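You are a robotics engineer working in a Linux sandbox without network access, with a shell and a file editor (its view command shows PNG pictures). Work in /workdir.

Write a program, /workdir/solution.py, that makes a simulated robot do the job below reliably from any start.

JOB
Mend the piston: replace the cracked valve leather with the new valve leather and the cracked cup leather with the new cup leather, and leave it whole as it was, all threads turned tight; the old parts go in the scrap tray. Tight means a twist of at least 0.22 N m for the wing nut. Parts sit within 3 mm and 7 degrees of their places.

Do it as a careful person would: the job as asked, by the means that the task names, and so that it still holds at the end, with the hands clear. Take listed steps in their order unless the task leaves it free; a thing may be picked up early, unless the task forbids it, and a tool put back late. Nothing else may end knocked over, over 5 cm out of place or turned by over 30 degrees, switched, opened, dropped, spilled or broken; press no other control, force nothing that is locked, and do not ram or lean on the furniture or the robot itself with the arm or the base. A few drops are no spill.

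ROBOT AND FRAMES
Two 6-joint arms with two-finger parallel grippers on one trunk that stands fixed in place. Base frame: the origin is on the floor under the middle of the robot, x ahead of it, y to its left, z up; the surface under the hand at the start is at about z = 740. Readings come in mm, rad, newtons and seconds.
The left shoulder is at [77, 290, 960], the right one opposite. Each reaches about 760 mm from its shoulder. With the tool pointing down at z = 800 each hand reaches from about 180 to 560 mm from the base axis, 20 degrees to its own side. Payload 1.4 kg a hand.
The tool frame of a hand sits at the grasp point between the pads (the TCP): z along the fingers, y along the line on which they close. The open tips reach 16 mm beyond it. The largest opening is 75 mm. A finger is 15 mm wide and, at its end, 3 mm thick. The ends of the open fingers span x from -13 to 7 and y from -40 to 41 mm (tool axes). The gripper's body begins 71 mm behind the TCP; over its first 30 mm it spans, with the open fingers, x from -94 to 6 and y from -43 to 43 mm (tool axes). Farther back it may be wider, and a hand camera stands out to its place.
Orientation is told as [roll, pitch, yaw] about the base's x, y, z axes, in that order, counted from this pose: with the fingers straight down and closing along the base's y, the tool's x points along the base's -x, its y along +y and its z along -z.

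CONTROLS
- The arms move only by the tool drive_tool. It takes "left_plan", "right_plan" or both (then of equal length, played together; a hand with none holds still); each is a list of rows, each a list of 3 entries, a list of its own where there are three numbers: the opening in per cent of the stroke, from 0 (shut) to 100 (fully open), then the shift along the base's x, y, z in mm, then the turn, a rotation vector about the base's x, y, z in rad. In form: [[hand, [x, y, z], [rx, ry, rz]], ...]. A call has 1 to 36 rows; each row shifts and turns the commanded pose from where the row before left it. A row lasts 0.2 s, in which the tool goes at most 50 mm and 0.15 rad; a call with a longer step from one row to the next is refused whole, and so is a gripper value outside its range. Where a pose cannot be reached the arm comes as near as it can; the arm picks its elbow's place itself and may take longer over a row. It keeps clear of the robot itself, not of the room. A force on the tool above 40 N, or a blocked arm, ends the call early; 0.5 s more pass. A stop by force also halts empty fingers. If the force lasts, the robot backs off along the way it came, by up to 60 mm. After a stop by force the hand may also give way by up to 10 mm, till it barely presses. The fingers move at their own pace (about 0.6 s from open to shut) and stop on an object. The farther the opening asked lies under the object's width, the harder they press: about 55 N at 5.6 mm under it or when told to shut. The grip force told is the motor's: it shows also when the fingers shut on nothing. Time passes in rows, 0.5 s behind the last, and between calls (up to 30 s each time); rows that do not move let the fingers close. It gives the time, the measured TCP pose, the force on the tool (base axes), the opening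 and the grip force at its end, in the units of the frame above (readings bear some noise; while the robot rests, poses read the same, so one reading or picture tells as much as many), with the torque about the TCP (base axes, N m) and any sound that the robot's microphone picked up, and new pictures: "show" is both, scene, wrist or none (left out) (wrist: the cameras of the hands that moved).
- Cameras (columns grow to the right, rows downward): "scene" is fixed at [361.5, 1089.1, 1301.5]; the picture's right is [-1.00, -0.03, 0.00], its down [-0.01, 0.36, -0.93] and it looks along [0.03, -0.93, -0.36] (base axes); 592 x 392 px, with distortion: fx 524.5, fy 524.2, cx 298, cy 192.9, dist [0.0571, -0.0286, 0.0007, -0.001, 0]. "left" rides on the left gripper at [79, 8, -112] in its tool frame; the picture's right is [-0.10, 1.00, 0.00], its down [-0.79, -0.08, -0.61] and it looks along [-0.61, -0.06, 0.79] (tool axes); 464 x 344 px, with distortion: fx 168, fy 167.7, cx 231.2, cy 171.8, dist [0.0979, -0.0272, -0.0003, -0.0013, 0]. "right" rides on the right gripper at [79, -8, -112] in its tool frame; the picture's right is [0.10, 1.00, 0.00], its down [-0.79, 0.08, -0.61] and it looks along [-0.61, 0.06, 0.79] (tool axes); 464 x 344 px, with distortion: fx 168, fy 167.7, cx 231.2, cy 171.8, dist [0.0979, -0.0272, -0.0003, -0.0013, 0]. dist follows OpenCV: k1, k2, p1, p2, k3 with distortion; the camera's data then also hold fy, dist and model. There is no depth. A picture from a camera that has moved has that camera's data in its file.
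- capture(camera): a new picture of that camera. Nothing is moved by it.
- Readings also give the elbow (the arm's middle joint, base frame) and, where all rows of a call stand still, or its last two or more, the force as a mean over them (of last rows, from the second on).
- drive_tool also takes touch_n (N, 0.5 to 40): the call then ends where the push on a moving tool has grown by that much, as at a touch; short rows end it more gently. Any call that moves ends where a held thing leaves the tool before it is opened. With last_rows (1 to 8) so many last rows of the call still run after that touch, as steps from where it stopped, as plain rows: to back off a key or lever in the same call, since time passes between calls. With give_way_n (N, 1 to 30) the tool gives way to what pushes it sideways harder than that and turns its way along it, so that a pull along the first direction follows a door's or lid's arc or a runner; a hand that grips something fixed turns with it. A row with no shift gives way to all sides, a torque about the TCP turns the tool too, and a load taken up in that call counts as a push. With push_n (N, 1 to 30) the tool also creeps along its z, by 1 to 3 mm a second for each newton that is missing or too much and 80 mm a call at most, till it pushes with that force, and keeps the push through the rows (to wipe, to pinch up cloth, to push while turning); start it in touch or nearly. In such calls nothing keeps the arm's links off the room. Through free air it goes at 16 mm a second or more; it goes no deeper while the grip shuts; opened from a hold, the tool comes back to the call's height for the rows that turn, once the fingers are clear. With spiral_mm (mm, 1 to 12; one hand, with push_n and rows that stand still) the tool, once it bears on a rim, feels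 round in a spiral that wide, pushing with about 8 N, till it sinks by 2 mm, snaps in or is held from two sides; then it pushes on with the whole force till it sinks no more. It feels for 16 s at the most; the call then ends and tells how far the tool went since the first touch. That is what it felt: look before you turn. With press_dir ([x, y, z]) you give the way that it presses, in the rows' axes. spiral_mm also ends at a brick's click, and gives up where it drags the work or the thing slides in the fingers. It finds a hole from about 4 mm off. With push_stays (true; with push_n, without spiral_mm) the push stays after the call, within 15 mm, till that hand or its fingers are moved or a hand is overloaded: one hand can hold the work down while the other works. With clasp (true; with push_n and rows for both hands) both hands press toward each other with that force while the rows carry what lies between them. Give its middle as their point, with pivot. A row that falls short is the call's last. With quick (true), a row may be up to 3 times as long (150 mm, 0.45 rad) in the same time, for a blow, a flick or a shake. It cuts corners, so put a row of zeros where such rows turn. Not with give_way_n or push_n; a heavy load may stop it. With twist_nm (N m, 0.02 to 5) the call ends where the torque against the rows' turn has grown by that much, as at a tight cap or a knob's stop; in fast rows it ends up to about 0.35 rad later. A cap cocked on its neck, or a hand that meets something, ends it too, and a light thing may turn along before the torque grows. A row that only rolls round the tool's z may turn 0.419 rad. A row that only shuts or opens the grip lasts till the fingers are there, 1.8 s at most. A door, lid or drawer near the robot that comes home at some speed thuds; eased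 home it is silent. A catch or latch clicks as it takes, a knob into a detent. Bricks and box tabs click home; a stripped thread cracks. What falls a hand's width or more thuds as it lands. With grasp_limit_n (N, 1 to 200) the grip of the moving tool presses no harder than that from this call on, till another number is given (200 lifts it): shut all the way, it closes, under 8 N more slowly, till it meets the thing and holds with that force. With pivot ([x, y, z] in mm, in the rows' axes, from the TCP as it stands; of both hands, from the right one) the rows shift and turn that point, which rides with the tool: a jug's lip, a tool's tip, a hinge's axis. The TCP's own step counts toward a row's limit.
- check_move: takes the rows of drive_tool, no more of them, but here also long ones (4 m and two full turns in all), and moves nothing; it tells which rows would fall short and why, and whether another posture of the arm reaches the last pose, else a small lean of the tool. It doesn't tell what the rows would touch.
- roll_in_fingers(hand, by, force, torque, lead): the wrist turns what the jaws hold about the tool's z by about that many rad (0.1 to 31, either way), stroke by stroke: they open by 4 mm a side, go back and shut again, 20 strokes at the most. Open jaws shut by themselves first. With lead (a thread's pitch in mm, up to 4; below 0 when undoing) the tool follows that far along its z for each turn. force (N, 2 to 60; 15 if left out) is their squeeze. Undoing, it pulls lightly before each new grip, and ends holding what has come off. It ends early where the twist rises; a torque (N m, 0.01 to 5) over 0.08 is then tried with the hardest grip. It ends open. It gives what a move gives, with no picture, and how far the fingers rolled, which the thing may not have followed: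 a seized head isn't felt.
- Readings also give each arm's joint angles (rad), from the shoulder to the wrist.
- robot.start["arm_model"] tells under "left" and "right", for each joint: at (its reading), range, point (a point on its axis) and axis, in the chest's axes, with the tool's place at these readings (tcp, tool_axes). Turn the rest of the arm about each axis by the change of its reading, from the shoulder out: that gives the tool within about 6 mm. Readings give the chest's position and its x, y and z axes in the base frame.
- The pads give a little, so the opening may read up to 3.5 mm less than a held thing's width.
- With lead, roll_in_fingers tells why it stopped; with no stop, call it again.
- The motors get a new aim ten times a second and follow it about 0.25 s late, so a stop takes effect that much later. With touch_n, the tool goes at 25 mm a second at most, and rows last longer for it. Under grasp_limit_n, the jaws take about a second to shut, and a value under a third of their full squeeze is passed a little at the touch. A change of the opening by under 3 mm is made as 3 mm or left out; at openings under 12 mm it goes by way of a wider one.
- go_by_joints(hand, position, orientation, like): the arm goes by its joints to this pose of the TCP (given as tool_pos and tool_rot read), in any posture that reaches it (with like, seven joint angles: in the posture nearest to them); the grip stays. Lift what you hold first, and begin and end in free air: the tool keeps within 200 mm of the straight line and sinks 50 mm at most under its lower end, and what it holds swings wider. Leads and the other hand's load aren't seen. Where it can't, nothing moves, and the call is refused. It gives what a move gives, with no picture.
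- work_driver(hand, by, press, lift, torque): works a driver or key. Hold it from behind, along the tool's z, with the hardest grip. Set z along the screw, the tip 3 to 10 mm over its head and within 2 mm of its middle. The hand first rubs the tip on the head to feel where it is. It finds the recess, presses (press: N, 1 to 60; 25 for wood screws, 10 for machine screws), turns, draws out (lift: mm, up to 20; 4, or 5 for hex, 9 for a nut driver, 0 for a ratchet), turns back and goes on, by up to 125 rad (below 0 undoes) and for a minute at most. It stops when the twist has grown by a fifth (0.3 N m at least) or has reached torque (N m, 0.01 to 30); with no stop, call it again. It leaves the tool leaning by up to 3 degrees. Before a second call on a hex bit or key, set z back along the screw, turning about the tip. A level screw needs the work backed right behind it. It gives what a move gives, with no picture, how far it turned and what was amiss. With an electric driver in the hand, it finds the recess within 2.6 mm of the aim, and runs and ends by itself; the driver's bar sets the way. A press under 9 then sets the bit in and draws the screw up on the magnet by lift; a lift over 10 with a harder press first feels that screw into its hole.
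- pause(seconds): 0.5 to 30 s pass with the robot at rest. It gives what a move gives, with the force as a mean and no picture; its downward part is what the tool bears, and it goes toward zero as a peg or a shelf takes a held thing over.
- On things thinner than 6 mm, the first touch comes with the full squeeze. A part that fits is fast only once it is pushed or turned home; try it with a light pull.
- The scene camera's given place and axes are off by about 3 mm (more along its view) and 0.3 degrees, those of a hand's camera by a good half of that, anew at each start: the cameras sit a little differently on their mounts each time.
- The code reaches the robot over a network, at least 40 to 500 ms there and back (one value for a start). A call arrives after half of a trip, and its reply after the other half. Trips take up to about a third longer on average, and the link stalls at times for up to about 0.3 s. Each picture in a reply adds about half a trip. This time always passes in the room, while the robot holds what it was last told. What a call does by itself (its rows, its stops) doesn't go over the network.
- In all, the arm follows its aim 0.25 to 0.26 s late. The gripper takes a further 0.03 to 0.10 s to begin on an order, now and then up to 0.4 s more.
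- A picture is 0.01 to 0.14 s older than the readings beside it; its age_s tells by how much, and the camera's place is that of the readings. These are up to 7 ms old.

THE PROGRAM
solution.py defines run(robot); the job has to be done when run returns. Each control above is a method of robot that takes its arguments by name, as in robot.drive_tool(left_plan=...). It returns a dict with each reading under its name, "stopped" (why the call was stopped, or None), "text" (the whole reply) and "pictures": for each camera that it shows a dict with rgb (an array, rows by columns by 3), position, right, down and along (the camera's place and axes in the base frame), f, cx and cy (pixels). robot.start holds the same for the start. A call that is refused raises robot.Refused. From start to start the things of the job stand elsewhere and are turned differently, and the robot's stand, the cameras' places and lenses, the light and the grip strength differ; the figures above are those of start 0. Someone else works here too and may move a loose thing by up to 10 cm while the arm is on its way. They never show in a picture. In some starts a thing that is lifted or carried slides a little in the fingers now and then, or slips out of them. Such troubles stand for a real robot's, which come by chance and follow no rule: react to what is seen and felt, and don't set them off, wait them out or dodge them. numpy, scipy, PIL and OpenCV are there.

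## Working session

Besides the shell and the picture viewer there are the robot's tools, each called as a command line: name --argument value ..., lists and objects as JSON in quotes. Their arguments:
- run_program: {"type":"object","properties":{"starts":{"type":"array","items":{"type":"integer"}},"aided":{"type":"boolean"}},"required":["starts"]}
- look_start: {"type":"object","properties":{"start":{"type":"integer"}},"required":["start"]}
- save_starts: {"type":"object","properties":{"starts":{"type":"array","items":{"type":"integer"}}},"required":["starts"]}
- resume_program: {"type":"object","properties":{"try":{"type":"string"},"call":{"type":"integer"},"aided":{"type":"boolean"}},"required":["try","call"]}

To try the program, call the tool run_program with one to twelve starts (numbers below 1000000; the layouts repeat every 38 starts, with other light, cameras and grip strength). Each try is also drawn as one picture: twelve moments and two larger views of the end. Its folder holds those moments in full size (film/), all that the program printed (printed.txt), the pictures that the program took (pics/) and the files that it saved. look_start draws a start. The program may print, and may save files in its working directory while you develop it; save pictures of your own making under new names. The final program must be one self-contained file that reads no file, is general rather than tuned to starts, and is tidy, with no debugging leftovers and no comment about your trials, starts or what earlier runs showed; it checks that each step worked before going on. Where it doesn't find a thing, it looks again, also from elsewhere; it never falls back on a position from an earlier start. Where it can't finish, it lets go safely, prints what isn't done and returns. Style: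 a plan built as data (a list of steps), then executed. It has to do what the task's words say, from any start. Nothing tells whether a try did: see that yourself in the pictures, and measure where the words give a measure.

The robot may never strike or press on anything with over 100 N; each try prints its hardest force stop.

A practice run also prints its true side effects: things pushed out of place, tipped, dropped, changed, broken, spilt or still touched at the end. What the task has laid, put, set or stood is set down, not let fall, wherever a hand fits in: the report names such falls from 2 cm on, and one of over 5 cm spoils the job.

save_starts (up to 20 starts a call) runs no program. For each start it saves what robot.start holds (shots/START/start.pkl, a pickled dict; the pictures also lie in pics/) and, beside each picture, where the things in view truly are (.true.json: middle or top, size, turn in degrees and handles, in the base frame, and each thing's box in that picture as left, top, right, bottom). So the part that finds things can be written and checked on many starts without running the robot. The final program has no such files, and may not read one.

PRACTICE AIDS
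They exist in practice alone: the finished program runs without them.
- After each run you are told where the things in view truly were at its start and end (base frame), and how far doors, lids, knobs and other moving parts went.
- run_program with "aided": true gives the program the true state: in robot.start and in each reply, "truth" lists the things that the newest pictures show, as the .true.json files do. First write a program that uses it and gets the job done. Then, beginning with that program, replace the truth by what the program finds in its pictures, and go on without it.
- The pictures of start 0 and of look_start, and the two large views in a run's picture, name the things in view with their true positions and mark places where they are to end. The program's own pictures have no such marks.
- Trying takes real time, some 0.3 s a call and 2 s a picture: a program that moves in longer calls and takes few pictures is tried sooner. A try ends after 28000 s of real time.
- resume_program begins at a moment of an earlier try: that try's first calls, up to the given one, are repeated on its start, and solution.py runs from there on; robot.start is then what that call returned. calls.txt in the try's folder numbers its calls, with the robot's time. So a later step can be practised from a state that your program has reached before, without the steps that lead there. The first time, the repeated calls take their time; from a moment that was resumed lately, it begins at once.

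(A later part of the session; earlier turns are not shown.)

```bash
cd /workdir && cat src/e_*.py src/f_*.py
```

```text
# ---------------------------------------------------------------- moving the arms

class Link:
    """The robot's controls, with the newest readings kept."""

    def __init__(self, robot):
        self.robot = robot
        self.readings = robot.start

    def call(self, control, **arguments):
        try:
            reply = getattr(self.robot, control)(**arguments)
        except self.robot.Refused as refusal:
            raise Trouble(f"the robot refused {control}: {refusal}") from refusal
        if "left_tool_pos" in reply:
            self.readings = reply
        return reply


@cache
def hand_points(*openings):
    """Points on the fingers at these openings, and round the hand's body and camera, in the tool frame."""
    points = [(x, y, z) for x in (-100, -72, -44, -16, 16) for y in (-70, -42, -14, 14, 42, 70) for z in (-58, -110)]
    points += [(79 + 32 * np.sin(slope), y, -112 + 32 * np.cos(slope)) for slope in (0, .7, 1.4) for y in (-30, 0, 30)]
    for z in (16, 12, 6, -2, -12, -24, -36, -48):
        near, far = 7 + .065 * (16 - z), -3 - .75 * (16 - z)
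        thickness = np.interp(-z, [-16, 18, 38, 48], [2.5, 6.5, 13.3, 20])
        section = [(near, 0), (near, thickness), ((near + far) / 2, .7 * thickness), (far, 0), (far, 2.5)]
        points += [(x, side * (opening / 2 + y), z) for x, y in section for opening in openings for side in (-1, 1)]
    return np.array(points)


class Arm:
    """One arm. Poses given to it and by it are true ones: its learnt error is allowed for."""
    STROKE = 75.
    TREMOR = np.array([.008, .014, -.019, .018, .014, .014])

    def __init__(self, link, scene, side):
        self.link, self.scene, self.side = link, scene, side
        self.sign = 1 if side == "left" else -1
        start = link.robot.start
        self.kinematics = Kinematics(start["arm_model"][side], np.array(start["chest position"]))
        picture = start["pictures"][side]
        axes = turn(turn_vector(np.array([picture["right"], picture["down"], picture["along"]]).T))
        self.mount = self.reading.inverse() @ Pose(picture["position"], axes)
        self.opening = self.STROKE
        self.command = self.reading
        self.gain, self.settled_angles = 1., self.angles
        self.calibrated = False
        self.grasp = self.hold = self.clasped = self.clasped_higher = None

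    def read(self, name):
        return np.array(self.link.readings[f"{self.side}_{name}"], float)

    @property
    def reading(self):
        return Pose(self.read("tool_pos"), Rotation.from_euler("xyz", self.read("tool_rot")).as_matrix() @ FINGERS_DOWN)

    @property
    def angles(self):
        return self.read("joint angles")[Kinematics.JOINTS]

    @property
    def width(self):
        return float(self.read("grip_width"))

    @property
    def pose(self):
        return self.reading.nudged(self.scene.error(self, self.angles))

    def aim(self, pose):
        """What the readings must be for the tool to be truly at this pose."""
        return pose.nudged(-self.scene.error(self, self.kinematics.inverse(pose)[0]))

    def spare(self, pose):
        """How far inside the arm's reach a pose is."""
        return self.kinematics.inverse(self.aim(pose))[1]

    def rows(self, twists):
        opening = 100 * self.opening / self.STROKE
        return {self.side + "_plan": [[opening, twist[:3].tolist(), twist[3:].tolist()] for twist in twists]}

    def drive(self, twists, **options):
        """Runs rows of shifts and turns; returns why they ended early, or None."""
        for first in range(0, len(twists), 36):
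            before, batch = self.angles, twists[first:first + 36]
            reply = self.link.call("drive_tool", **self.rows(batch), **options)
            self.scene.fade(self, norm(self.angles - before))
            ended = reply["stopped"] or next((f"{key}: {reply[key]}" for key in reply if "out of reach" in key), None)
            if ended:
                self.command, self.gain = self.reading, 3.
                return ended
            for twist in batch:
                self.command = self.command.nudged(twist)
        return None

    def follow(self, poses, pace=30., spin=.14, shake=False, rest=0, **options):
        """Goes through the poses at pace mm a row; returns why the move ended early, or None.

        A small shake of the joints keeps their friction from holding the tool off its way; over the rest rows
        at the end it dies away.
        """
        twists, last = [], self.command
        for aim in map(self.aim, poses):
            twist = last.twist_to(aim)
            count = int(max(norm(twist[:3]) / pace, norm(twist[3:]) / (.06 if shake else spin))) + 1
            twists += [twist / count] * count
            last = aim
        sway = np.r_[[.6 * shake] * len(twists), np.linspace(.6 if shake else 1, 0, rest)]
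        sway = np.diff(np.r_[0, sway[:-1] * (-1) ** np.arange(len(sway) - 1), 0])
        tremor = self.kinematics.forward(self.kinematics.inverse(last)[0])[1] @ self.TREMOR
        if spin > .15:
            options["quick"] = True
        return self.drive(np.r_[twists, np.zeros((rest, 6))] + sway[:, None] * tremor, **options)

    def go(self, *poses, **manner):
        ended = self.follow(poses, **manner)
        if self.hold and self.width < 8:
            raise Trouble(f"the {self.scene.in_hand.name} slipped out of the fingers")
        if ended:
            raise Trouble(f"the {self.side} arm was held up ({ended})")

    def bulk(self):
        """Points on the hand and its load, in the tool frame."""
        if self.hold:
            corners = self.scene.in_hand.corners[::3]
            return np.r_[hand_points(round(self.width)), self.hold(corners), self.hold(corners * (.4, .4, 1))]
        return hand_points(round(self.width), round(self.opening))

    def above(self, pose):
        """The pose, raised till the hand and its load are well clear of everything."""
        return pose + max(15 - self.scene.terrain().headroom(pose(self.bulk()), 14), 0) * UP

    def rise(self):
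        self.go(self.above(self.pose), pace=3, shake=True, rest=3)

    def travel(self, goal):
        """Goes to the free air over a pose: up as far as need be, across by the joints, and down."""
        kinematics, terrain, bulk = self.kinematics, self.scene.terrain(), self.bulk()
        start, goal = self.pose, self.above(goal)
        for height in max(start.p[2], goal.p[2]) + np.arange(0, 130, 8):
            first, last = (kinematics.nearest(self.aim(end + (height - end.p[2]) * UP)) for end in (start, goal))
            way = [kinematics.forward(angles)[0].nudged(self.scene.error(self, angles))
                   for angles in np.linspace(first, last, int(norm((last - first) * (18, 12, 9, 3, 6, 7.5))) + 2)]
            if all(terrain.headroom(pose(bulk), 14) > 12 for pose in way):
                break
        self.go(*way, goal)

    def settle(self, pose, within=1.5):
        """Brings the tool to rest at a pose in free air, and learns how far off its command it comes to lie."""
        for _ in range(4):
            self.go(pose, pace=8, rest=13)
            doubt = self.gain + .1 + 3 * norm(self.angles - self.settled_angles)
            self.gain, self.settled_angles = doubt / (doubt + 1), self.angles
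            miss = self.command.twist_to(self.reading)
            self.command = self.command.nudged(self.gain * miss)
            if norm(miss * (1, 1, 1, 30, 30, 10)) < within:
                return

    def lower(self, pose, leeway):
        """Goes gently down to a pose, and checks that nothing has held the tool up by more than leeway."""
        self.go(pose, pace=3, shake=True, rest=6)
        if self.reading.p[2] - self.command.p[2] > leeway:
            raise Trouble(f"the {self.side} hand does not go down to its place")

    def grip(self, opening, force=200):
        """Moves the fingers and waits till they stand."""
        self.opening = opening
        for _ in range(4):
            self.drive(np.zeros((1, 6)), grasp_limit_n=force)
            if abs(self.width - opening) < 3 or self.read("grip_force") > 3:
                return

    def clasp(self, part, grip, pose):
        """Shuts the fingers on a part, the tool having been sent to this pose."""
        self.grip(0, part.squeeze)
        self.clasped, self.clasped_higher = grip, self.pose.p[2] - pose.p[2]
        if not -9 < self.width - grip.width < 5:
            raise Trouble(f"the fingers did not close on the {part.name}")

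    def take_over(self, part, pose):
        """Lifts a part that was clasped from this pose, and looks how it is held."""
        self.grasp = pose + self.clasped_higher * UP
        self.hold, self.scene.in_hand = self.grasp.inverse() @ part.pose, part
        self.scene.on_rod.pop(part, None)
        self.rise()
        self.look()

    def let_go(self, opening):
        """Opens the fingers and draws the hand up. What it held has to be looked for."""
        part = self.scene.in_hand
        if part:
            part.pose, part.sure = self.pose @ self.hold, False
            if self.width < 8:
                part.pose = Pose([*part.pose.p[:2], TABLE], turn(part.pose.yaw * UP))
        self.hold = self.scene.in_hand = None
        self.grip(min(opening, self.STROKE))
        self.rise()
        self.grip(self.STROKE)

    def look(self):
        """Takes a picture, and by it locates the hand, its load and the things in view."""
        picture = self.link.call("capture", camera=self.side)["pictures"][self.side]
        if not self.calibrated and not self.hold:
            self.calibrate(View(picture, self.mount, self.width))
        view = View(picture, self.mount, self.width)
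        if self.hold:
            self.check_hold(view)
        self.scene.locate(self, view)
        self.scene.review(view)
        return view

    def calibrate(self, view):
        """Finds how the camera sits on the hand from where the fingers show."""
        fingers = finger_outline(self.width)
        fit = fit_outline([view], lambda pose, eye: fingers, Pose([0, 0, 0]), [2.5] * 3 + [.002] * 3, (8, 5, 3, 2), 0)
        if fit.agreement > .6:
            self.mount, self.calibrated = fit.pose.inverse() @ self.mount, True

    def check_hold(self, view):
        """Finds how a part sits in the fingers: level as it was taken, unless it has plainly slid."""
        part, view.eye = self.scene.in_hand, self.grasp @ self.mount
        fit = fit_outline([view], self.scene.outline(part), self.grasp @ self.hold, Scene.SNUG)
        slid = fit_outline([view], self.scene.outline(part), fit.pose, Scene.LOOSE)
        if slid.agreement > max(fit.agreement + .1, .52):
            fit = slid
        view.agreements[part] = fit.agreement
        if fit.agreement > SEEN:
            self.hold = self.grasp.inverse() @ fit.pose

# ---------------------------------------------------------------- choosing how to take and put a part

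BODY_FRONT, TABLE_BACK = 175., 570.
EASY_PITCHES = (.15, .3, .45, .6, .75)
ALL_PITCHES = np.arange(-.7, .95, .1)
# At a greater pitch the hand camera sees a held part too flat to tell where its hole is.
STEEPEST_THREADING = .66


def strain(arm, pose, terrain, points, lift=50.):
    """How awkward a pose is for an arm: infinite where it is out of reach or the hand's points would hit something."""
    points = pose(points)
    if points[:, 0].min() < BODY_FRONT or terrain.headroom(points, 2) < -.2:
        return np.inf
    spare = min(arm.spare(pose), arm.spare(pose + lift * UP))
    if spare < 4:
        return np.inf
    cramped = sum(terrain.headroom(points, margin) < -.2 for margin in (4, 7, 11))
    swing, pitch = wrap(pose.yaw - arm.kinematics.bearing(pose.p)), np.arcsin(-pose.R[2, 0])
    return (12 / spare + .7 * cramped + .3 * swing ** 2 + 2 * (pitch - .3) ** 2
            + max(points[:, 0].max() - TABLE_BACK, 0) / 100)


def pinch(point, yaw, pitch, depth, roll=0.):
    """The tool's pose when its pads close on a point and its tips reach depth below that."""
    axes = turn(roll * np.array([np.cos(yaw), np.sin(yaw), 0])) @ grip_axes(yaw, pitch)
    from_tip = (depth - 4 * abs(np.sin(pitch))) / (np.cos(pitch) + .375 * np.sin(pitch))
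    return Pose(point - axes @ (2 - .375 * from_tip, 0, 16 - from_tip), axes)


def vantage(arm, spot, height, swing=0.):
    """A pose from which the hand camera sees a spot on the table."""
    bearing = arm.kinematics.bearing(np.array(spot))
    for back in np.arange(0, 900, 10):
        place = np.r_[spot[:2], TABLE + height] - back * height / 150 * np.array([np.cos(bearing), np.sin(bearing), 0])
        pose = Pose(np.maximum(place, (300, -np.inf, 0)), grip_axes(bearing + swing, min(.1 + back / 200, .65)))
        if arm.spare(pose) > 15 and place[0] < TABLE_BACK - 30:
            break
    return pose


@dataclass
class Taking:
    """A way to take a part. work_out sets its pose and cost by where things are now."""
    arm: Arm
    part: Part
    yaw: float
    pitch: float
    slack: float

    def work_out(self, terrain):
        self.grip, yaw = min(self.part.grips(), key=lambda way: abs(wrap(way[1] - self.yaw)))
        self.opening = min(self.grip.width + self.slack, Arm.STROKE)
        point, axis = self.part.pose(self.grip.height * UP), self.part.pose.R[:, 2]
        roll = np.arctan((np.sin(yaw) * axis[0] - np.cos(yaw) * axis[1]) / np.copysign(abs(axis[2]) + .01, axis[2]))
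        points = hand_points(self.grip.width, self.opening)
        self.pose = pinch(point, yaw, self.pitch, self.grip.depth, roll)
        lack = np.clip(1.5 - terrain.headroom(self.pose(points), 2), 0, self.grip.depth - 1.3)
        self.pose = pinch(point, yaw, self.pitch, self.grip.depth - lack, roll)
        self.cost = np.inf if abs(roll) > .32 else strain(self.arm, self.pose, terrain, points)
        self.cost += .3 * lack + 3 * abs(roll) + 8 / self.slack
        return self


@dataclass
class Spot:
    """A place for a part's middle to rest over, in the frame of a landmark."""
    landmark: Thing
    point: np.ndarray
    cost: float = 0.
    on_rod: bool = False


@dataclass
class Putting:
    """A way to put a part on a spot, turned to axes. work_out sets its pose and cost by where things are now."""
    arm: Arm
    part: Part
    width: float
    hold: Pose
    spot: Spot
    axes: np.ndarray

    def work_out(self, terrain):
        hold = self.arm.hold or self.hold
        resting = self.spot.landmark.pose @ self.part.resting(self.spot.point, self.axes) @ hold.inverse()
        self.opening = min(self.width + 11, Arm.STROKE)
        points = hand_points(self.width, self.opening)
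        lack = np.clip(1 - terrain.headroom(resting(points), 2), 0, 3 if self.spot.on_rod else 12)
        self.pose = resting + lack * UP
        self.cost = strain(self.arm, self.pose, terrain, points) + .2 * lack + self.spot.cost
        return self


def cheapest(ways):
    return min((way for way in ways if way.cost < np.inf), key=lambda way: way.cost, default=None)


def rod_spots(scene, part):
    return [Spot(scene.stand, part.loose_level * UP, on_rod=True)]


def tray_spots(scene, part):
    """Places towards the tray's ends, on its floor or else on what lies there."""
    points = np.array([(x, y, 0.) for x in (-14, 14) for y in (-40, -31, 31, 40)])
    points[:, 2] = scene.terrain(part).height(scene.tray.pose(points), part.radius + 2) - TABLE
    return [Spot(scene.tray, point, 3. * (point[2] > Tray.FLOOR + 1)) for point in points]


def table_spots(scene, part):
    """Free places on the table between the robot and the stand, where both arms reach."""
    points = np.array([(x, y, TABLE) for x in range(310, 411, 20) for y in range(-200, 201, 20)])
    points = points[scene.terrain(part).height(points, part.radius + 24) == TABLE]
    costs = norm(points[:, :2] - (370, scene.stand.pose.p[1] / 2), axis=1) / 100
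    return [Spot(scene.stand, scene.stand.pose.inverse()(points[k]), costs[k]) for k in np.argsort(costs)[:12:2]]


def plan_putting(arm, part, width, hold, spots, terrain):
    """The easiest way to put a part on one of the spots: upright, or off the rod as nearly upright as may be."""
    ways = [Putting(arm, part, width, hold, spot, turn((part.home_yaw + yaw) * UP)).work_out(terrain)
            for spot in spots for yaw in YAWS]
    if any(spot.on_rod for spot in spots):
        for way in ways[::12]:
            way.cost -= .5
        return cheapest(ways) if hold.R[2, 2] < -np.cos(STEEPEST_THREADING) else None
    for pitch in sorted(ALL_PITCHES, key=lambda pitch: -(grip_axes(0, pitch) @ hold.R)[2, 2]):
        if cheapest(ways):
            break
        ways = [Putting(arm, part, width, hold, spot, grip_axes(yaw, pitch) @ hold.R).work_out(terrain)
                for spot in spots for yaw in YAWS[::2]]
    return cheapest(ways)


def plan_taking(arms, part, spots, terrain, thorough):
    """The way to take a part from which it is put on one of the spots most easily, or None."""
    pitches = np.arange(-.7, .9, .04) if thorough else ALL_PITCHES if part.pose.tilt > .5 else EASY_PITCHES
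    ways = [Taking(arm, part, yaw, pitch, slack).work_out(terrain) for arm in arms for _, yaw in part.grips()
            for pitch in pitches for slack in ((10, 6) if thorough else (18, 10))]
    sequels, chosen = {}, None
    for way in sorted(ways, key=lambda way: way.cost):
        if way.cost >= (chosen.cost if chosen else np.inf):
            break
        hold = way.pose.inverse() @ part.pose
        kind = way.arm, *np.round(hold.R[:, 2] * 8)
        if kind not in sequels:
            putting = plan_putting(way.arm, part, way.grip.width, hold, spots, terrain)
            sequels[kind] = putting.cost + 12 * Pose(UP, putting.axes).tilt if putting else np.inf
        way.cost += sequels[kind]
        chosen = cheapest(filter(None, [chosen, way]))
    return chosen


def plan_strokes(arms, nut, terrain):
    """The arm, pitch and middle yaw with which the nut is turned by half turns most easily."""
    point, points = nut.pose(nut.HUB.height * UP), hand_points(nut.HUB.width, NutTurner.OPENING)

    def cost(way):
        arm, pitch, middle = way
        return sum(strain(arm, pinch(point, middle + swing, pitch, nut.HUB.depth), terrain, points, 25)
                   for swing in np.linspace(-1.65, 1.65, 7))

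    chosen = min(((arm, pitch, arm.kinematics.bearing(point) + swing) for arm in arms for pitch in (.2, .3, .4, .5)
                  for swing in (-.25, 0, .25)), key=cost)
    if cost(chosen) == np.inf:
        raise Trouble("no arm can turn the wing nut")
    return chosen
```

```bash
cd /workdir && cat src/g_*.py; cat dev/log.py dev/spy.py dev/n.sh dev/sub.py
```

```text
# ---------------------------------------------------------------- the job

class NutTurner:
    """Turns the wing nut on the rod by its hub, half a turn a stroke. Turning to the left undoes it."""
    OPENING = 62.
    TIGHT = .3

    def __init__(self, arm, pitch, middle, nut):
        self.arm, self.pitch, self.middle, self.nut, self.scene = arm, pitch, middle, nut, arm.scene
        self.level, self.yaw = self.scene.on_rod[nut].p[2], middle
        arm.opening = self.OPENING
        arm.travel(self.pose(middle, self.level))
        self.inspect(nut.UPRIGHT)
        arm.travel(self.pose(middle, self.level))

    def pose(self, yaw, level):
        return pinch(self.scene.stand.pose((level + self.nut.HUB.height) * UP), yaw, self.pitch, self.nut.HUB.depth)

    def inspect(self, attitudes):
        """Looks how the wings stand, and whether the nut is as high as its turns say."""
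        fit = self.scene.fit_on_rod(self.nut, [self.arm.look()], self.level, attitudes)
        if fit.agreement < SEEN + .05:
            raise Trouble("the wing nut does not show on the rod")
        seen = self.scene.stand.pose.inverse() @ fit.pose
        self.level = np.clip(self.level, seen.p[2] - 1.5, seen.p[2] + 1.5)
        self.scene.mount(self.nut, self.level, seen.yaw)

    def swing(self, yaw, rise=0., press=0., spin=.3, **options):
        """Swings the hand round the rod; returns why it ended early, or None."""
        count = int(abs(yaw - self.yaw) / (spin - .01)) + 2
        way = np.linspace((self.yaw, self.level - press), (yaw, self.level - press + rise), count)[1:]
        ended = self.arm.follow([self.pose(*station) for station in way], spin=spin, **options)
        self.yaw = self.middle + wrap(self.arm.pose.yaw - self.middle) if ended else yaw
        if ended and "torque grew" not in ended:
            raise Trouble(f"the hand was held up at the wing nut ({ended})")
        return ended

    def seize(self, sense):
        """Takes the hub anew, as far back as a stroke in this sense can begin."""
        def start():
            return self.middle + wrap(self.nut.pose.yaw - self.middle + .15 * sense, np.pi) - .15 * sense

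        self.arm.grip(self.OPENING)
        self.swing(start())
        self.inspect([self.scene.on_rod[self.nut].R])
        if abs(start() - self.yaw) > .3:
            self.swing(start())
        self.yaw = start()
        self.arm.settle(self.pose(self.yaw, self.level), 2)
        self.arm.clasp(self.nut, self.nut.HUB, self.pose(self.yaw, self.level))

    def turn_to(self, yaw, **manner):
        begun = self.yaw
        ended = self.swing(yaw, (yaw - begun) * THREAD_PITCH / (2 * np.pi), **manner)
        self.level = np.clip(self.level + (self.yaw - begun) * THREAD_PITCH / (2 * np.pi), self.nut.level,
                             self.nut.loose_level)
        self.scene.mount(self.nut, self.level, self.yaw - self.scene.stand.pose.yaw)
        return ended

    def undo(self):
        """Turns the nut till a light pull shows it free of the thread; it stays in the fingers."""
        for _ in range(22):
            self.seize(1)
            self.turn_to(self.middle + np.pi / 2)
            if self.level > self.nut.loose_level - 1:
                height = self.arm.pose.p[2]
                self.arm.follow([self.pose(self.yaw, self.level + 14)], pace=1.5, shake=True, rest=4)
                if self.arm.pose.p[2] > height + 6 or self.arm.width < 8:
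                    self.arm.take_over(self.nut, self.pose(self.yaw, self.level))
                    return
                self.arm.go(self.pose(self.yaw, self.level))
        raise Trouble("the wing nut does not come off")

    def twist(self):
        return self.arm.read("wrist_torque")[2]

    def tighten(self):
        """Runs the nut down and turns it on in small steps till it bears the twist; tells whether it did."""
        running = []
        for _ in range(24):
            self.seize(-1)
            starting, ending = self.level > self.nut.loose_level - 1.4, self.level < self.nut.level + 2.4
            stopped = self.turn_to(self.middle - np.pi / 2, press=3 * starting, spin=.14 if starting or ending else .3,
                                   twist_nm=self.TIGHT)
            idle = max(np.median(running), .05) if running else .12
            if not stopped and self.twist() < idle + .12:
                running.append(self.twist())
                continue
            borne = 0
            for yaw in np.arange(self.yaw - .025, max(self.yaw - .9, self.middle - 1.72), -.025):
                self.turn_to(yaw, spin=.14)
                borne += self.twist() > idle + self.TIGHT
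                if borne == 3 or self.twist() > idle + 1.6 * self.TIGHT:
                    self.arm.grip(self.OPENING)
                    self.arm.rise()
                    self.inspect(self.nut.UPRIGHT)
                    return self.level < self.nut.level + 1.5
        return False


class Mender:
    """The robot's skills for this job. One arm works at a time, while the other waits at its side."""
    LOOKOUTS = [(400, 150), (400, -150), (300, 0), (520, 0), (500, 280), (500, -280), (300, 300), (300, -300),
                (640, 140), (640, -140)]
    # Outward and sideways from the arm. A part that bears on the rod's end creeps outward, so most aims fall short.
    AIMS = np.array([(-1, 0, 0), (-3.5, 0, 0), (1.5, 0, 0), (-2, 2, 0), (-2, -2, 0), (-6, 0, 0), (4, 0, 0)])

    def __init__(self, robot):
        self.nut, self.seat = WingNut("wing nut", BRASS), Seat("valve seat", BRASS)
        self.old_cup, self.new_cup = CupLeather("cracked cup leather", GREY), CupLeather("new cup leather", TAN)
        self.old_valve = ValveLeather("cracked valve leather", GREY)
        self.new_valve = ValveLeather("new valve leather", TAN)
        self.scene = Scene([self.nut, self.seat, self.old_cup, self.old_valve, self.new_cup, self.new_valve])
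        for part in (self.old_valve, self.seat, self.old_cup, self.nut):
            self.scene.mount(part, part.level)
        link = Link(robot)
        self.arms = [Arm(link, self.scene, side) for side in ("left", "right")]
        self.at_work = list(self.arms)

    def use(self, arm):
        """Sends every arm but this one to wait at its side."""
        for other in [other for other in self.at_work if other is not arm]:
            other.opening = Arm.STROKE
            other.travel(Pose([290, other.sign * 420, 960], grip_axes(other.sign * .4, 0)))
        self.at_work = [arm] if arm else []
        return arm

    def glance(self, arm):
        """Takes a picture and searches it for the landmarks that are missing."""
        view = arm.look()
        for mark in self.scene.landmarks:
            if not mark.sure and self.scene.discover(mark, view):
                self.scene.locate(arm, view)
        return view

    def look_at(self, spot, height, swing=0., arm=None):
        arm = self.use(arm or min(self.arms, key=lambda arm: self.remoteness(arm, spot)))
        arm.travel(vantage(arm, spot, height, swing))
        return self.glance(arm)

    def search(self, spot, height):
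        """Looks at a spot from three sides, and searches these pictures for whatever is missing."""
        views = [self.look_at(spot, height, swing) for swing in (-.9, 0, .9)]
        for part in self.scene.parts:
            if not part.sure:
                self.scene.seek(part, views)

    def remoteness(self, arm, spot):
        return 0 if arm.hold else norm(arm.kinematics.points[0, :2] - spot[:2]) + 150 * (arm not in self.at_work)

    def survey(self):
        """Finds the stand with each hand's camera, and looks at it from several sides to learn that arm's error."""
        for arm in self.arms:
            spots = [spot for spot in self.LOOKOUTS if spot[1] * arm.sign >= 0]
            if not any(self.look_at(spot, 230, arm=arm).agreements.get(self.scene.stand, 0) > SURE for spot in spots):
                raise Trouble("the piston is nowhere to be seen")
            for swing in (-.7, .7):
                self.look_at(self.scene.stand.pose.p, 140, swing, arm)
        for thing in (self.scene.tray, self.new_valve, self.new_cup):
            self.find(thing)
        return True

    def find(self, thing):
        """Looks where a thing was or seems to be, and all over the table, till it is plainly seen."""
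        last = thing.pose.p[:2] if thing.pose else np.array(self.LOOKOUTS[0])
        lookouts, tried = sorted(self.LOOKOUTS, key=lambda spot: norm(last - spot)), []
        while not thing.sure:
            if thing.pose and len(tried) < 6 and all(norm(thing.pose.p - place) > 20 for place in tried):
                tried.append(thing.pose.p)
                self.search(thing.pose.p, 110)
            elif lookouts:
                self.search(lookouts.pop(0), 170)
            else:
                raise Trouble(f"the {thing.name} is nowhere to be seen")

    def confirm(self, way, thing, leeway):
        """Looks again at the thing that a way of taking or putting goes by; returns the corrected pose of the tool."""
        planned = way.pose
        self.glance(way.arm)
        if not thing.sure:
            raise Trouble(f"the {thing.name} is no longer where it was")
        shift = norm(way.work_out(self.scene.terrain(way.part)).pose.p - planned.p)
        if shift > (leeway if way.cost < np.inf else 4):
            raise Trouble(f"the way chosen for the {way.part.name} no longer fits")
        return way.pose

    def take(self, taking):
        arm, part = self.use(taking.arm), taking.part
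        arm.opening = taking.opening
        arm.travel(taking.pose)
        arm.settle(arm.above(self.confirm(taking, part, 25)), 2)
        arm.lower(taking.pose, 6)
        arm.lower(self.confirm(taking, part, 6), 5)
        arm.clasp(part, taking.grip, taking.pose)
        arm.take_over(part, taking.pose)

    def put(self, arm, places):
        """Puts what an arm holds on one of the places, lets go and looks how it lies."""
        part, terrain = self.scene.in_hand, self.scene.terrain()
        putting = plan_putting(arm, part, arm.clasped.width, arm.hold, places(self.scene, part), terrain)
        if not putting:
            raise Trouble(f"the {part.name} cannot be put down as it is held")
        arm.travel(putting.pose)
        arm.settle(arm.above(self.confirm(putting, putting.spot.landmark, 25)), 3)
        if putting.spot.on_rod:
            self.thread(putting)
        else:
            arm.lower(putting.pose + -1.5 * UP, 11)
        arm.let_go(putting.opening)
        self.scene.verify(part, self.glance(arm))
        self.find(part)

    def thread(self, putting):
        """Slips a held part down the rod. Where its hole misses the rod's end, it is lifted and aimed a little aside."""
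        arm, part = putting.arm, putting.part
        entry = ROD_TOP - part.bore - part.loose_level
        for aside in self.AIMS @ turn(arm.kinematics.bearing(putting.pose.p) * UP).T:
            arm.go(putting.pose + (entry + 8) * UP, pace=3, shake=True, rest=4)
            mouth = self.confirm(putting, self.scene.stand, 25) + entry * UP + aside
            arm.settle(mouth + 7 * UP, 1)
            arm.go(mouth + -11 * UP, pace=1, shake=True, rest=6)
            arm.look()
            if arm.pose.p[2] < mouth.p[2] - 5.5:
                arm.lower(putting.pose + -1.5 * UP + aside / 2, 6)
                return
        raise Trouble(f"the {part.name} does not go on the rod")

    def bring(self, part, places):
        """Brings a part to one of the places or, if no arm can do that at once, to where that will be easier."""
        for thing in self.scene.others(part):
            if not thing.sure:
                self.search(thing.pose.p, 150)
        self.find(part)
        terrain = self.scene.terrain(part)
        for goal, thorough in ((places, False), (table_spots, False), (table_spots, True)):
            taking = plan_taking(self.arms, part, goal(self.scene, part), terrain, thorough)
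            if taking:
                self.take(taking)
                self.put(taking.arm, goal)
                return
        part.sure = part in self.scene.on_rod
        raise Trouble(f"no hand can get at the {part.name}")

    def recover(self):
        """Draws the hands up after trouble, and sets down what they still hold."""
        for arm in self.at_work:
            if arm.hold and arm.width > 8:
                arm.rise()
                self.put(arm, table_spots)
            elif arm.hold or arm.opening < 8:
                arm.let_go(max(arm.width + 12, 30))
            else:
                arm.rise()

    def give_up(self):
        """Sets down what is held and draws the hands clear, as far as that can be done."""
        for action in (self.recover, self.recover, self.withdraw):
            try:
                action()
            except Trouble as trouble:
                print(f"While letting go: {trouble}.")

    def nut_turner(self):
        arm, pitch, middle = plan_strokes(self.arms, self.nut, self.scene.terrain(self.nut))
        return NutTurner(self.use(arm), pitch, middle, self.nut)

    # The steps of the plan. Each tells whether its aim is met, and is called again till it is.

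    def lay_aside(self, part):
        self.find(part)
        if part is self.nut and part in self.scene.on_rod:
            turner = self.nut_turner()
            part.home_yaw = self.scene.on_rod[part].yaw
            turner.undo()
            self.put(turner.arm, table_spots)
        elif not self.lies_aside(part):
            self.bring(part, table_spots)
        return self.lies_aside(part)

    def lies_aside(self, part):
        return norm((part.middle - self.scene.stand.pose.p)[:2]) > 55 and part.pose.tilt < .5

    def scrap(self, part):
        self.find(part)
        self.find(self.scene.tray)
        if not self.scene.tray.holds(part):
            self.bring(part, tray_spots)
        return self.scene.tray.holds(part)

    def fit(self, part):
        self.find(part)
        if part not in self.scene.on_rod:
            self.bring(part, rod_spots)
        return part in self.scene.on_rod

    def tighten(self):
        return self.nut_turner().tighten()

    def check_scrap(self, *parts):
        self.look_at(self.scene.tray.pose.p, 130)
        return all([self.scrap(part) for part in parts])

    def withdraw(self):
        self.use(None)
        return True


@dataclass
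class Step:
    aim: str
    skill: object
    parts: tuple = ()


def make_plan(mender):
    return [
        Step("find the piston, the new leathers and the scrap tray", mender.survey),
        Step("take off the wing nut", mender.lay_aside, (mender.nut,)),
        Step("put the cracked cup leather in the scrap tray", mender.scrap, (mender.old_cup,)),
        Step("take off the valve seat", mender.lay_aside, (mender.seat,)),
        Step("put the cracked valve leather in the scrap tray", mender.scrap, (mender.old_valve,)),
        Step("put the new valve leather on the rod", mender.fit, (mender.new_valve,)),
        Step("put the valve seat back", mender.fit, (mender.seat,)),
        Step("put the new cup leather on the rod", mender.fit, (mender.new_cup,)),
        Step("put the wing nut back", mender.fit, (mender.nut,)),
        Step("turn the wing nut tight", mender.tighten),
        Step("see that the cracked leathers lie in the tray", mender.check_scrap, (mender.old_cup, mender.old_valve)),
        Step("draw the hands clear", mender.withdraw),
    ]


def carry_out(mender, step):
    """Tries a step till it has worked; tells whether it did."""
    troubled = False
    for _ in range(9):
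        try:
            if troubled:
                mender.recover()
            troubled = False
            if step.skill(*step.parts):
                return True
        except Trouble as trouble:
            print(f"While trying to {step.aim}: {trouble}.")
            troubled = True
    return False


def run(robot):
    mender = Mender(robot)
    plan = make_plan(mender)
    while plan and carry_out(mender, plan[0]):
        plan.pop(0)
    if plan:
        mender.give_up()
        print("Not done: " + "; ".join(step.aim for step in plan) + ".")
    else:
        print("The piston is mended.")
import pickle, zlib, time, traceback
np.set_printoptions(precision=2,suppress=True,linewidth=170)
NOTES=[]
def note(*a): NOTES.append(' '.join(str(x) for x in a))
class Rec:
    def __init__(s,r): s.r=r; s.start=r.start; s.Refused=r.Refused; s.log=[('start',{},r.start)]; s.truth={}; s.views=[]; s.keep(r.start)
    def keep(s,o):
        for t in o.get('truth') or []:
            if 'centre' in t: s.truth[t['name']]=t
    def __getattr__(s,n):
        def f(**k):
            o=getattr(s.r,n)(**k); s.log.append((n,k,o)); s.keep(o)
            h='left' if 'left_plan' in k or 'left' in (k.get('hand'),k.get('camera')) else 'right'
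            if n!='capture' and h+'_tool_pos' in o:
                rows=k.get(h+'_plan'); 
                d='' if not rows else f"{len(rows)}r g{rows[-1][0]*.75:.0f} d{np.sum([r[1] for r in rows],0).round(1)} rz{sum(r[2][2] for r in rows):.2f}"
                ex=[(a,b) for a,b in o.items() if not a.startswith(('left_','right_','chest')) and 'allow' not in a and a not in('t','text','truth','pictures','stopped')]
                note(f"   #{len(s.log)-1} t{o['t']} {h[0]} {d}",{a:b for a,b in k.items() if 'plan' not in a} or '','->',o[h+'_tool_pos'],'F',o[h+'_ft_force'],'Tz',o[h+'_wrist_torque'][2],'w',o[h+'_grip_width'],o[h+'_grip_force'],o['stopped'] or '',ex or '')
            elif n=='capture': note(f"   #{len(s.log)-1} capture {k['camera']}")
            return o
        return f
def logged(fn):
    def run(robot):
        global REC
        REC=Rec(robot)
        try: fn(REC)
        except Exception: note(traceback.format_exc()); print(traceback.format_exc()[-300:])
        finally:
            if not getattr(robot,'__dict__',{}).get('replay'):
                open('notes.txt','w').write('\n'.join(NOTES)+'\n'); REC.log[0][1]['views']=REC.views; pickle.dump(REC.log,open('log.pkl','wb'))
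    return run
def tr(name):
    t=REC.truth.get(name); return t and (t['centre'],t['yaw'],t['tilt'],t['foot_top_z'])
class Replay:
    """gives the logged replies for the first n calls, then the live robot"""
    def __init__(s,live,path,n):
        s.live=live; s.L=pickle.load(open(path,'rb')); s.n=n; s.i=0; s.start=s.L[0][2]
        s.Refused=live.Refused if live else type('Refused',(Exception,),{}); s.replay=live is None
    def __getattr__(s,name):
        def f(**k):
            s.i+=1
            if s.i<=s.n and s.i<len(s.L):
                assert s.L[s.i][0]==name,('replay diverged',s.i,name,s.L[s.i][0])
                return s.L[s.i][2]
            if s.live is None: raise SystemExit
            return getattr(s.live,name)(**k)
        return f
def resumed(fn,path,n):
    inner=logged(fn)
    return lambda robot: inner(Replay(robot,path,n))
SHORT={"piston's stand":'st','scrap tray':'tr','peg board':'bd','wing nut':'nut','valve seat':'seat','cracked cup leather':'ocup','cracked valve leather':'oval','new cup leather':'ncup','new valve leather':'nval'}
HOOK=[None]; ORIGIN=[]
def report(arm,view,tag):
    sc=arm.scene; out=[]
    if not ORIGIN and 'wing nut' in REC.truth: ORIGIN.append(np.array(REC.truth['wing nut']['centre'][:2]))
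    off=np.r_[sc.stand.pose.p[:2]-ORIGIN[0],0] if ORIGIN and sc.stand.pose else np.zeros(3)
    for k,a in view.agreements.items():
        s=f"{SHORT[k.name]}{'' if k.sure else '?'}{'*' if k is sc.in_hand else ''} {a:.2f}"; t=REC.truth.get(k.name)
        if t and k.pose:
            e=(k.middle if isinstance(k,Part) else k.pose.p)-off-t['centre']
            if isinstance(k,Part):
                s+=f"({e[0]:.0f},{e[1]:.0f},{e[2]:.0f})"+(f"T{np.degrees(k.pose.tilt):.0f}/{t['tilt']}" if t['tilt']>2 or k.pose.tilt>.04 else '')
                if k.sure and norm(e)>10: s+='WRONG'
            elif norm(e[:2])>5: s+=f"({e[0]:.0f},{e[1]:.0f})"+('WRONG' if k.sure and norm(e[:2])>14 else '')
        if k is sc.in_hand: s+=f'z{k.pose.p[2]-740:.1f}'
        out.append(s)
    note(f'  {tag}{len(REC.log)-1} {arm.side[0]}',' '.join(out))
    P=lambda p:p and (p.p,p.R); n=len(REC.log)-1
    REC.views.append(dict(n=n,tag=tag,side=arm.side,pic=REC.log[-1][2]['pictures'][arm.side],mount=P(arm.mount),width=arm.width,eye=P(view.eye),stand=sc.state[42:45].copy(),marks=[P(m.pose) for m in sc.landmarks],truth=dict(REC.truth),origin=ORIGIN[:1],
            parts={p.name:(P(p.pose),p.sure,p in sc.on_rod) for p in sc.parts},held=sc.in_hand and sc.in_hand.name,hold=P(arm.hold),grasp=P(arm.grasp)))
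    if HOOK[0]: HOOK[0](arm,view,tag,len(REC.log)-1)
def spy(cls,name,before=None,after=None):
    f=getattr(cls,name)
    def g(*a,**k):
        if before: before(*a,**k)
        r=f(*a,**k)
        if after: after(r,*a,**k)
        return r
    setattr(cls,name,g)
INGLANCE=[0]
spy(Arm,'look',after=lambda v,a: INGLANCE[0] or report(a,v,'L'))
spy(Mender,'glance',before=lambda m,a: INGLANCE.__setitem__(0,1),after=lambda v,m,a:(INGLANCE.__setitem__(0,0),report(a,v,'G')))
spy(Mender,'take',before=lambda m,t: note(' TAKE',t.part.name,t.arm.side,f'yaw {t.yaw:.2f} pitch {t.pitch:.2f} slack {t.slack} cost {t.cost:.1f}',t.pose.p,tr(t.part.name)))
spy(Mender,'put',before=lambda m,a,p: note(' PUT',p.__name__,a.hold.p,a.hold.R[:,2]))
spy(Arm,'clasp',after=lambda r,a,p,g,q: note(' CLASP',a.width,a.read('grip_force'),f'dz {a.clasped_higher:.1f}',tr(p.name)))
spy(Arm,'let_go',before=lambda a,o: note(' LETGO lag',round(a.reading.p[2]-a.command.p[2],1),a.scene.in_hand and tr(a.scene.in_hand.name)))
spy(Scene,'fit_on_rod',after=lambda r,s,p,v,l,at: note(f'  {SHORT[p.name]} on rod {r.agreement:.2f} level {l:.1f} seen {r.pose.p[2]-740:.1f} yaw {np.degrees(r.pose.yaw):.0f}',tr(p.name)))
def err(sc,p,pose):
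    t=REC.truth.get(p.name)
    if not pose: return ''
    if not t or not ORIGIN: return f"{pose.p} T{np.degrees(pose.tilt):.0f}"
    e=pose(p.height/2*UP)-np.r_[sc.stand.pose.p[:2]-ORIGIN[0],0]-t['centre']
    return f"({e[0]:.0f},{e[1]:.0f},{e[2]:.0f})T{np.degrees(pose.tilt):.0f}/{t['tilt']}"+('WRONG' if p.sure and (norm(e)>9 or (p.SIDED and abs(np.degrees(pose.tilt)-t['tilt'])>12)) else '')
spy(Scene,'seek',after=lambda f,s,p,v: note(f"  seek {SHORT[p.name]} sure {p.sure} {f.agreement:.2f} ev {f.evidence:.0f}",[(round(a,2),c) for a,c in f.shown.values()],'ONROD' if p in s.on_rod else err(s,p,f.pose)))
spy(Scene,'verify',after=lambda f,s,p,v: note(f"  verify {SHORT[p.name]} sure {p.sure}",err(s,p,p.pose)))
_print=print
def print(*a):
    note('!!',*a); _print(f'#{len(REC.log)-1}',' '.join(map(str,a)).replace('While trying to ','')[-90:])
_carry=carry_out
def carry_out(m,s):
    global M; M=m
    note('STEP',s.aim,'t',m.arms[0].link.readings['t'],'#',len(REC.log)-1); return _carry(m,s)
main=run
run=logged(main)
#!/bin/bash
# n.sh run from to
awk -v a=$2 -v b=$3 '{ if (match($0,/^   #[0-9]+/)) n=substr($0,5,RLENGTH-4)+0; if (n>=a && n<=b && $0 !~ /capture/) print }' /workdir/runs/$1/notes.txt | sed "s/\[('stops so far.*//; s/{'grasp_limit_n': \([0-9.]*\)}/lim\1/" | cut -c1-${W:-200}
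def sub(f,a,b):
    f=f if '/' in f else __import__('glob').glob(f'/workdir/src/{f}_*.py')[0]
    s=open(f).read(); assert s.count(a)==1,(s.count(a),a); open(f,'w').write(s.replace(a,b))
def cut(f,a,b,new):
    import glob; f=glob.glob(f'/workdir/src/{f}_*.py')[0]; s=open(f).read(); i=s.index(a); j=s.index(b,i) if b else len(s); open(f,'w').write(s[:i]+new+s[j:])
```

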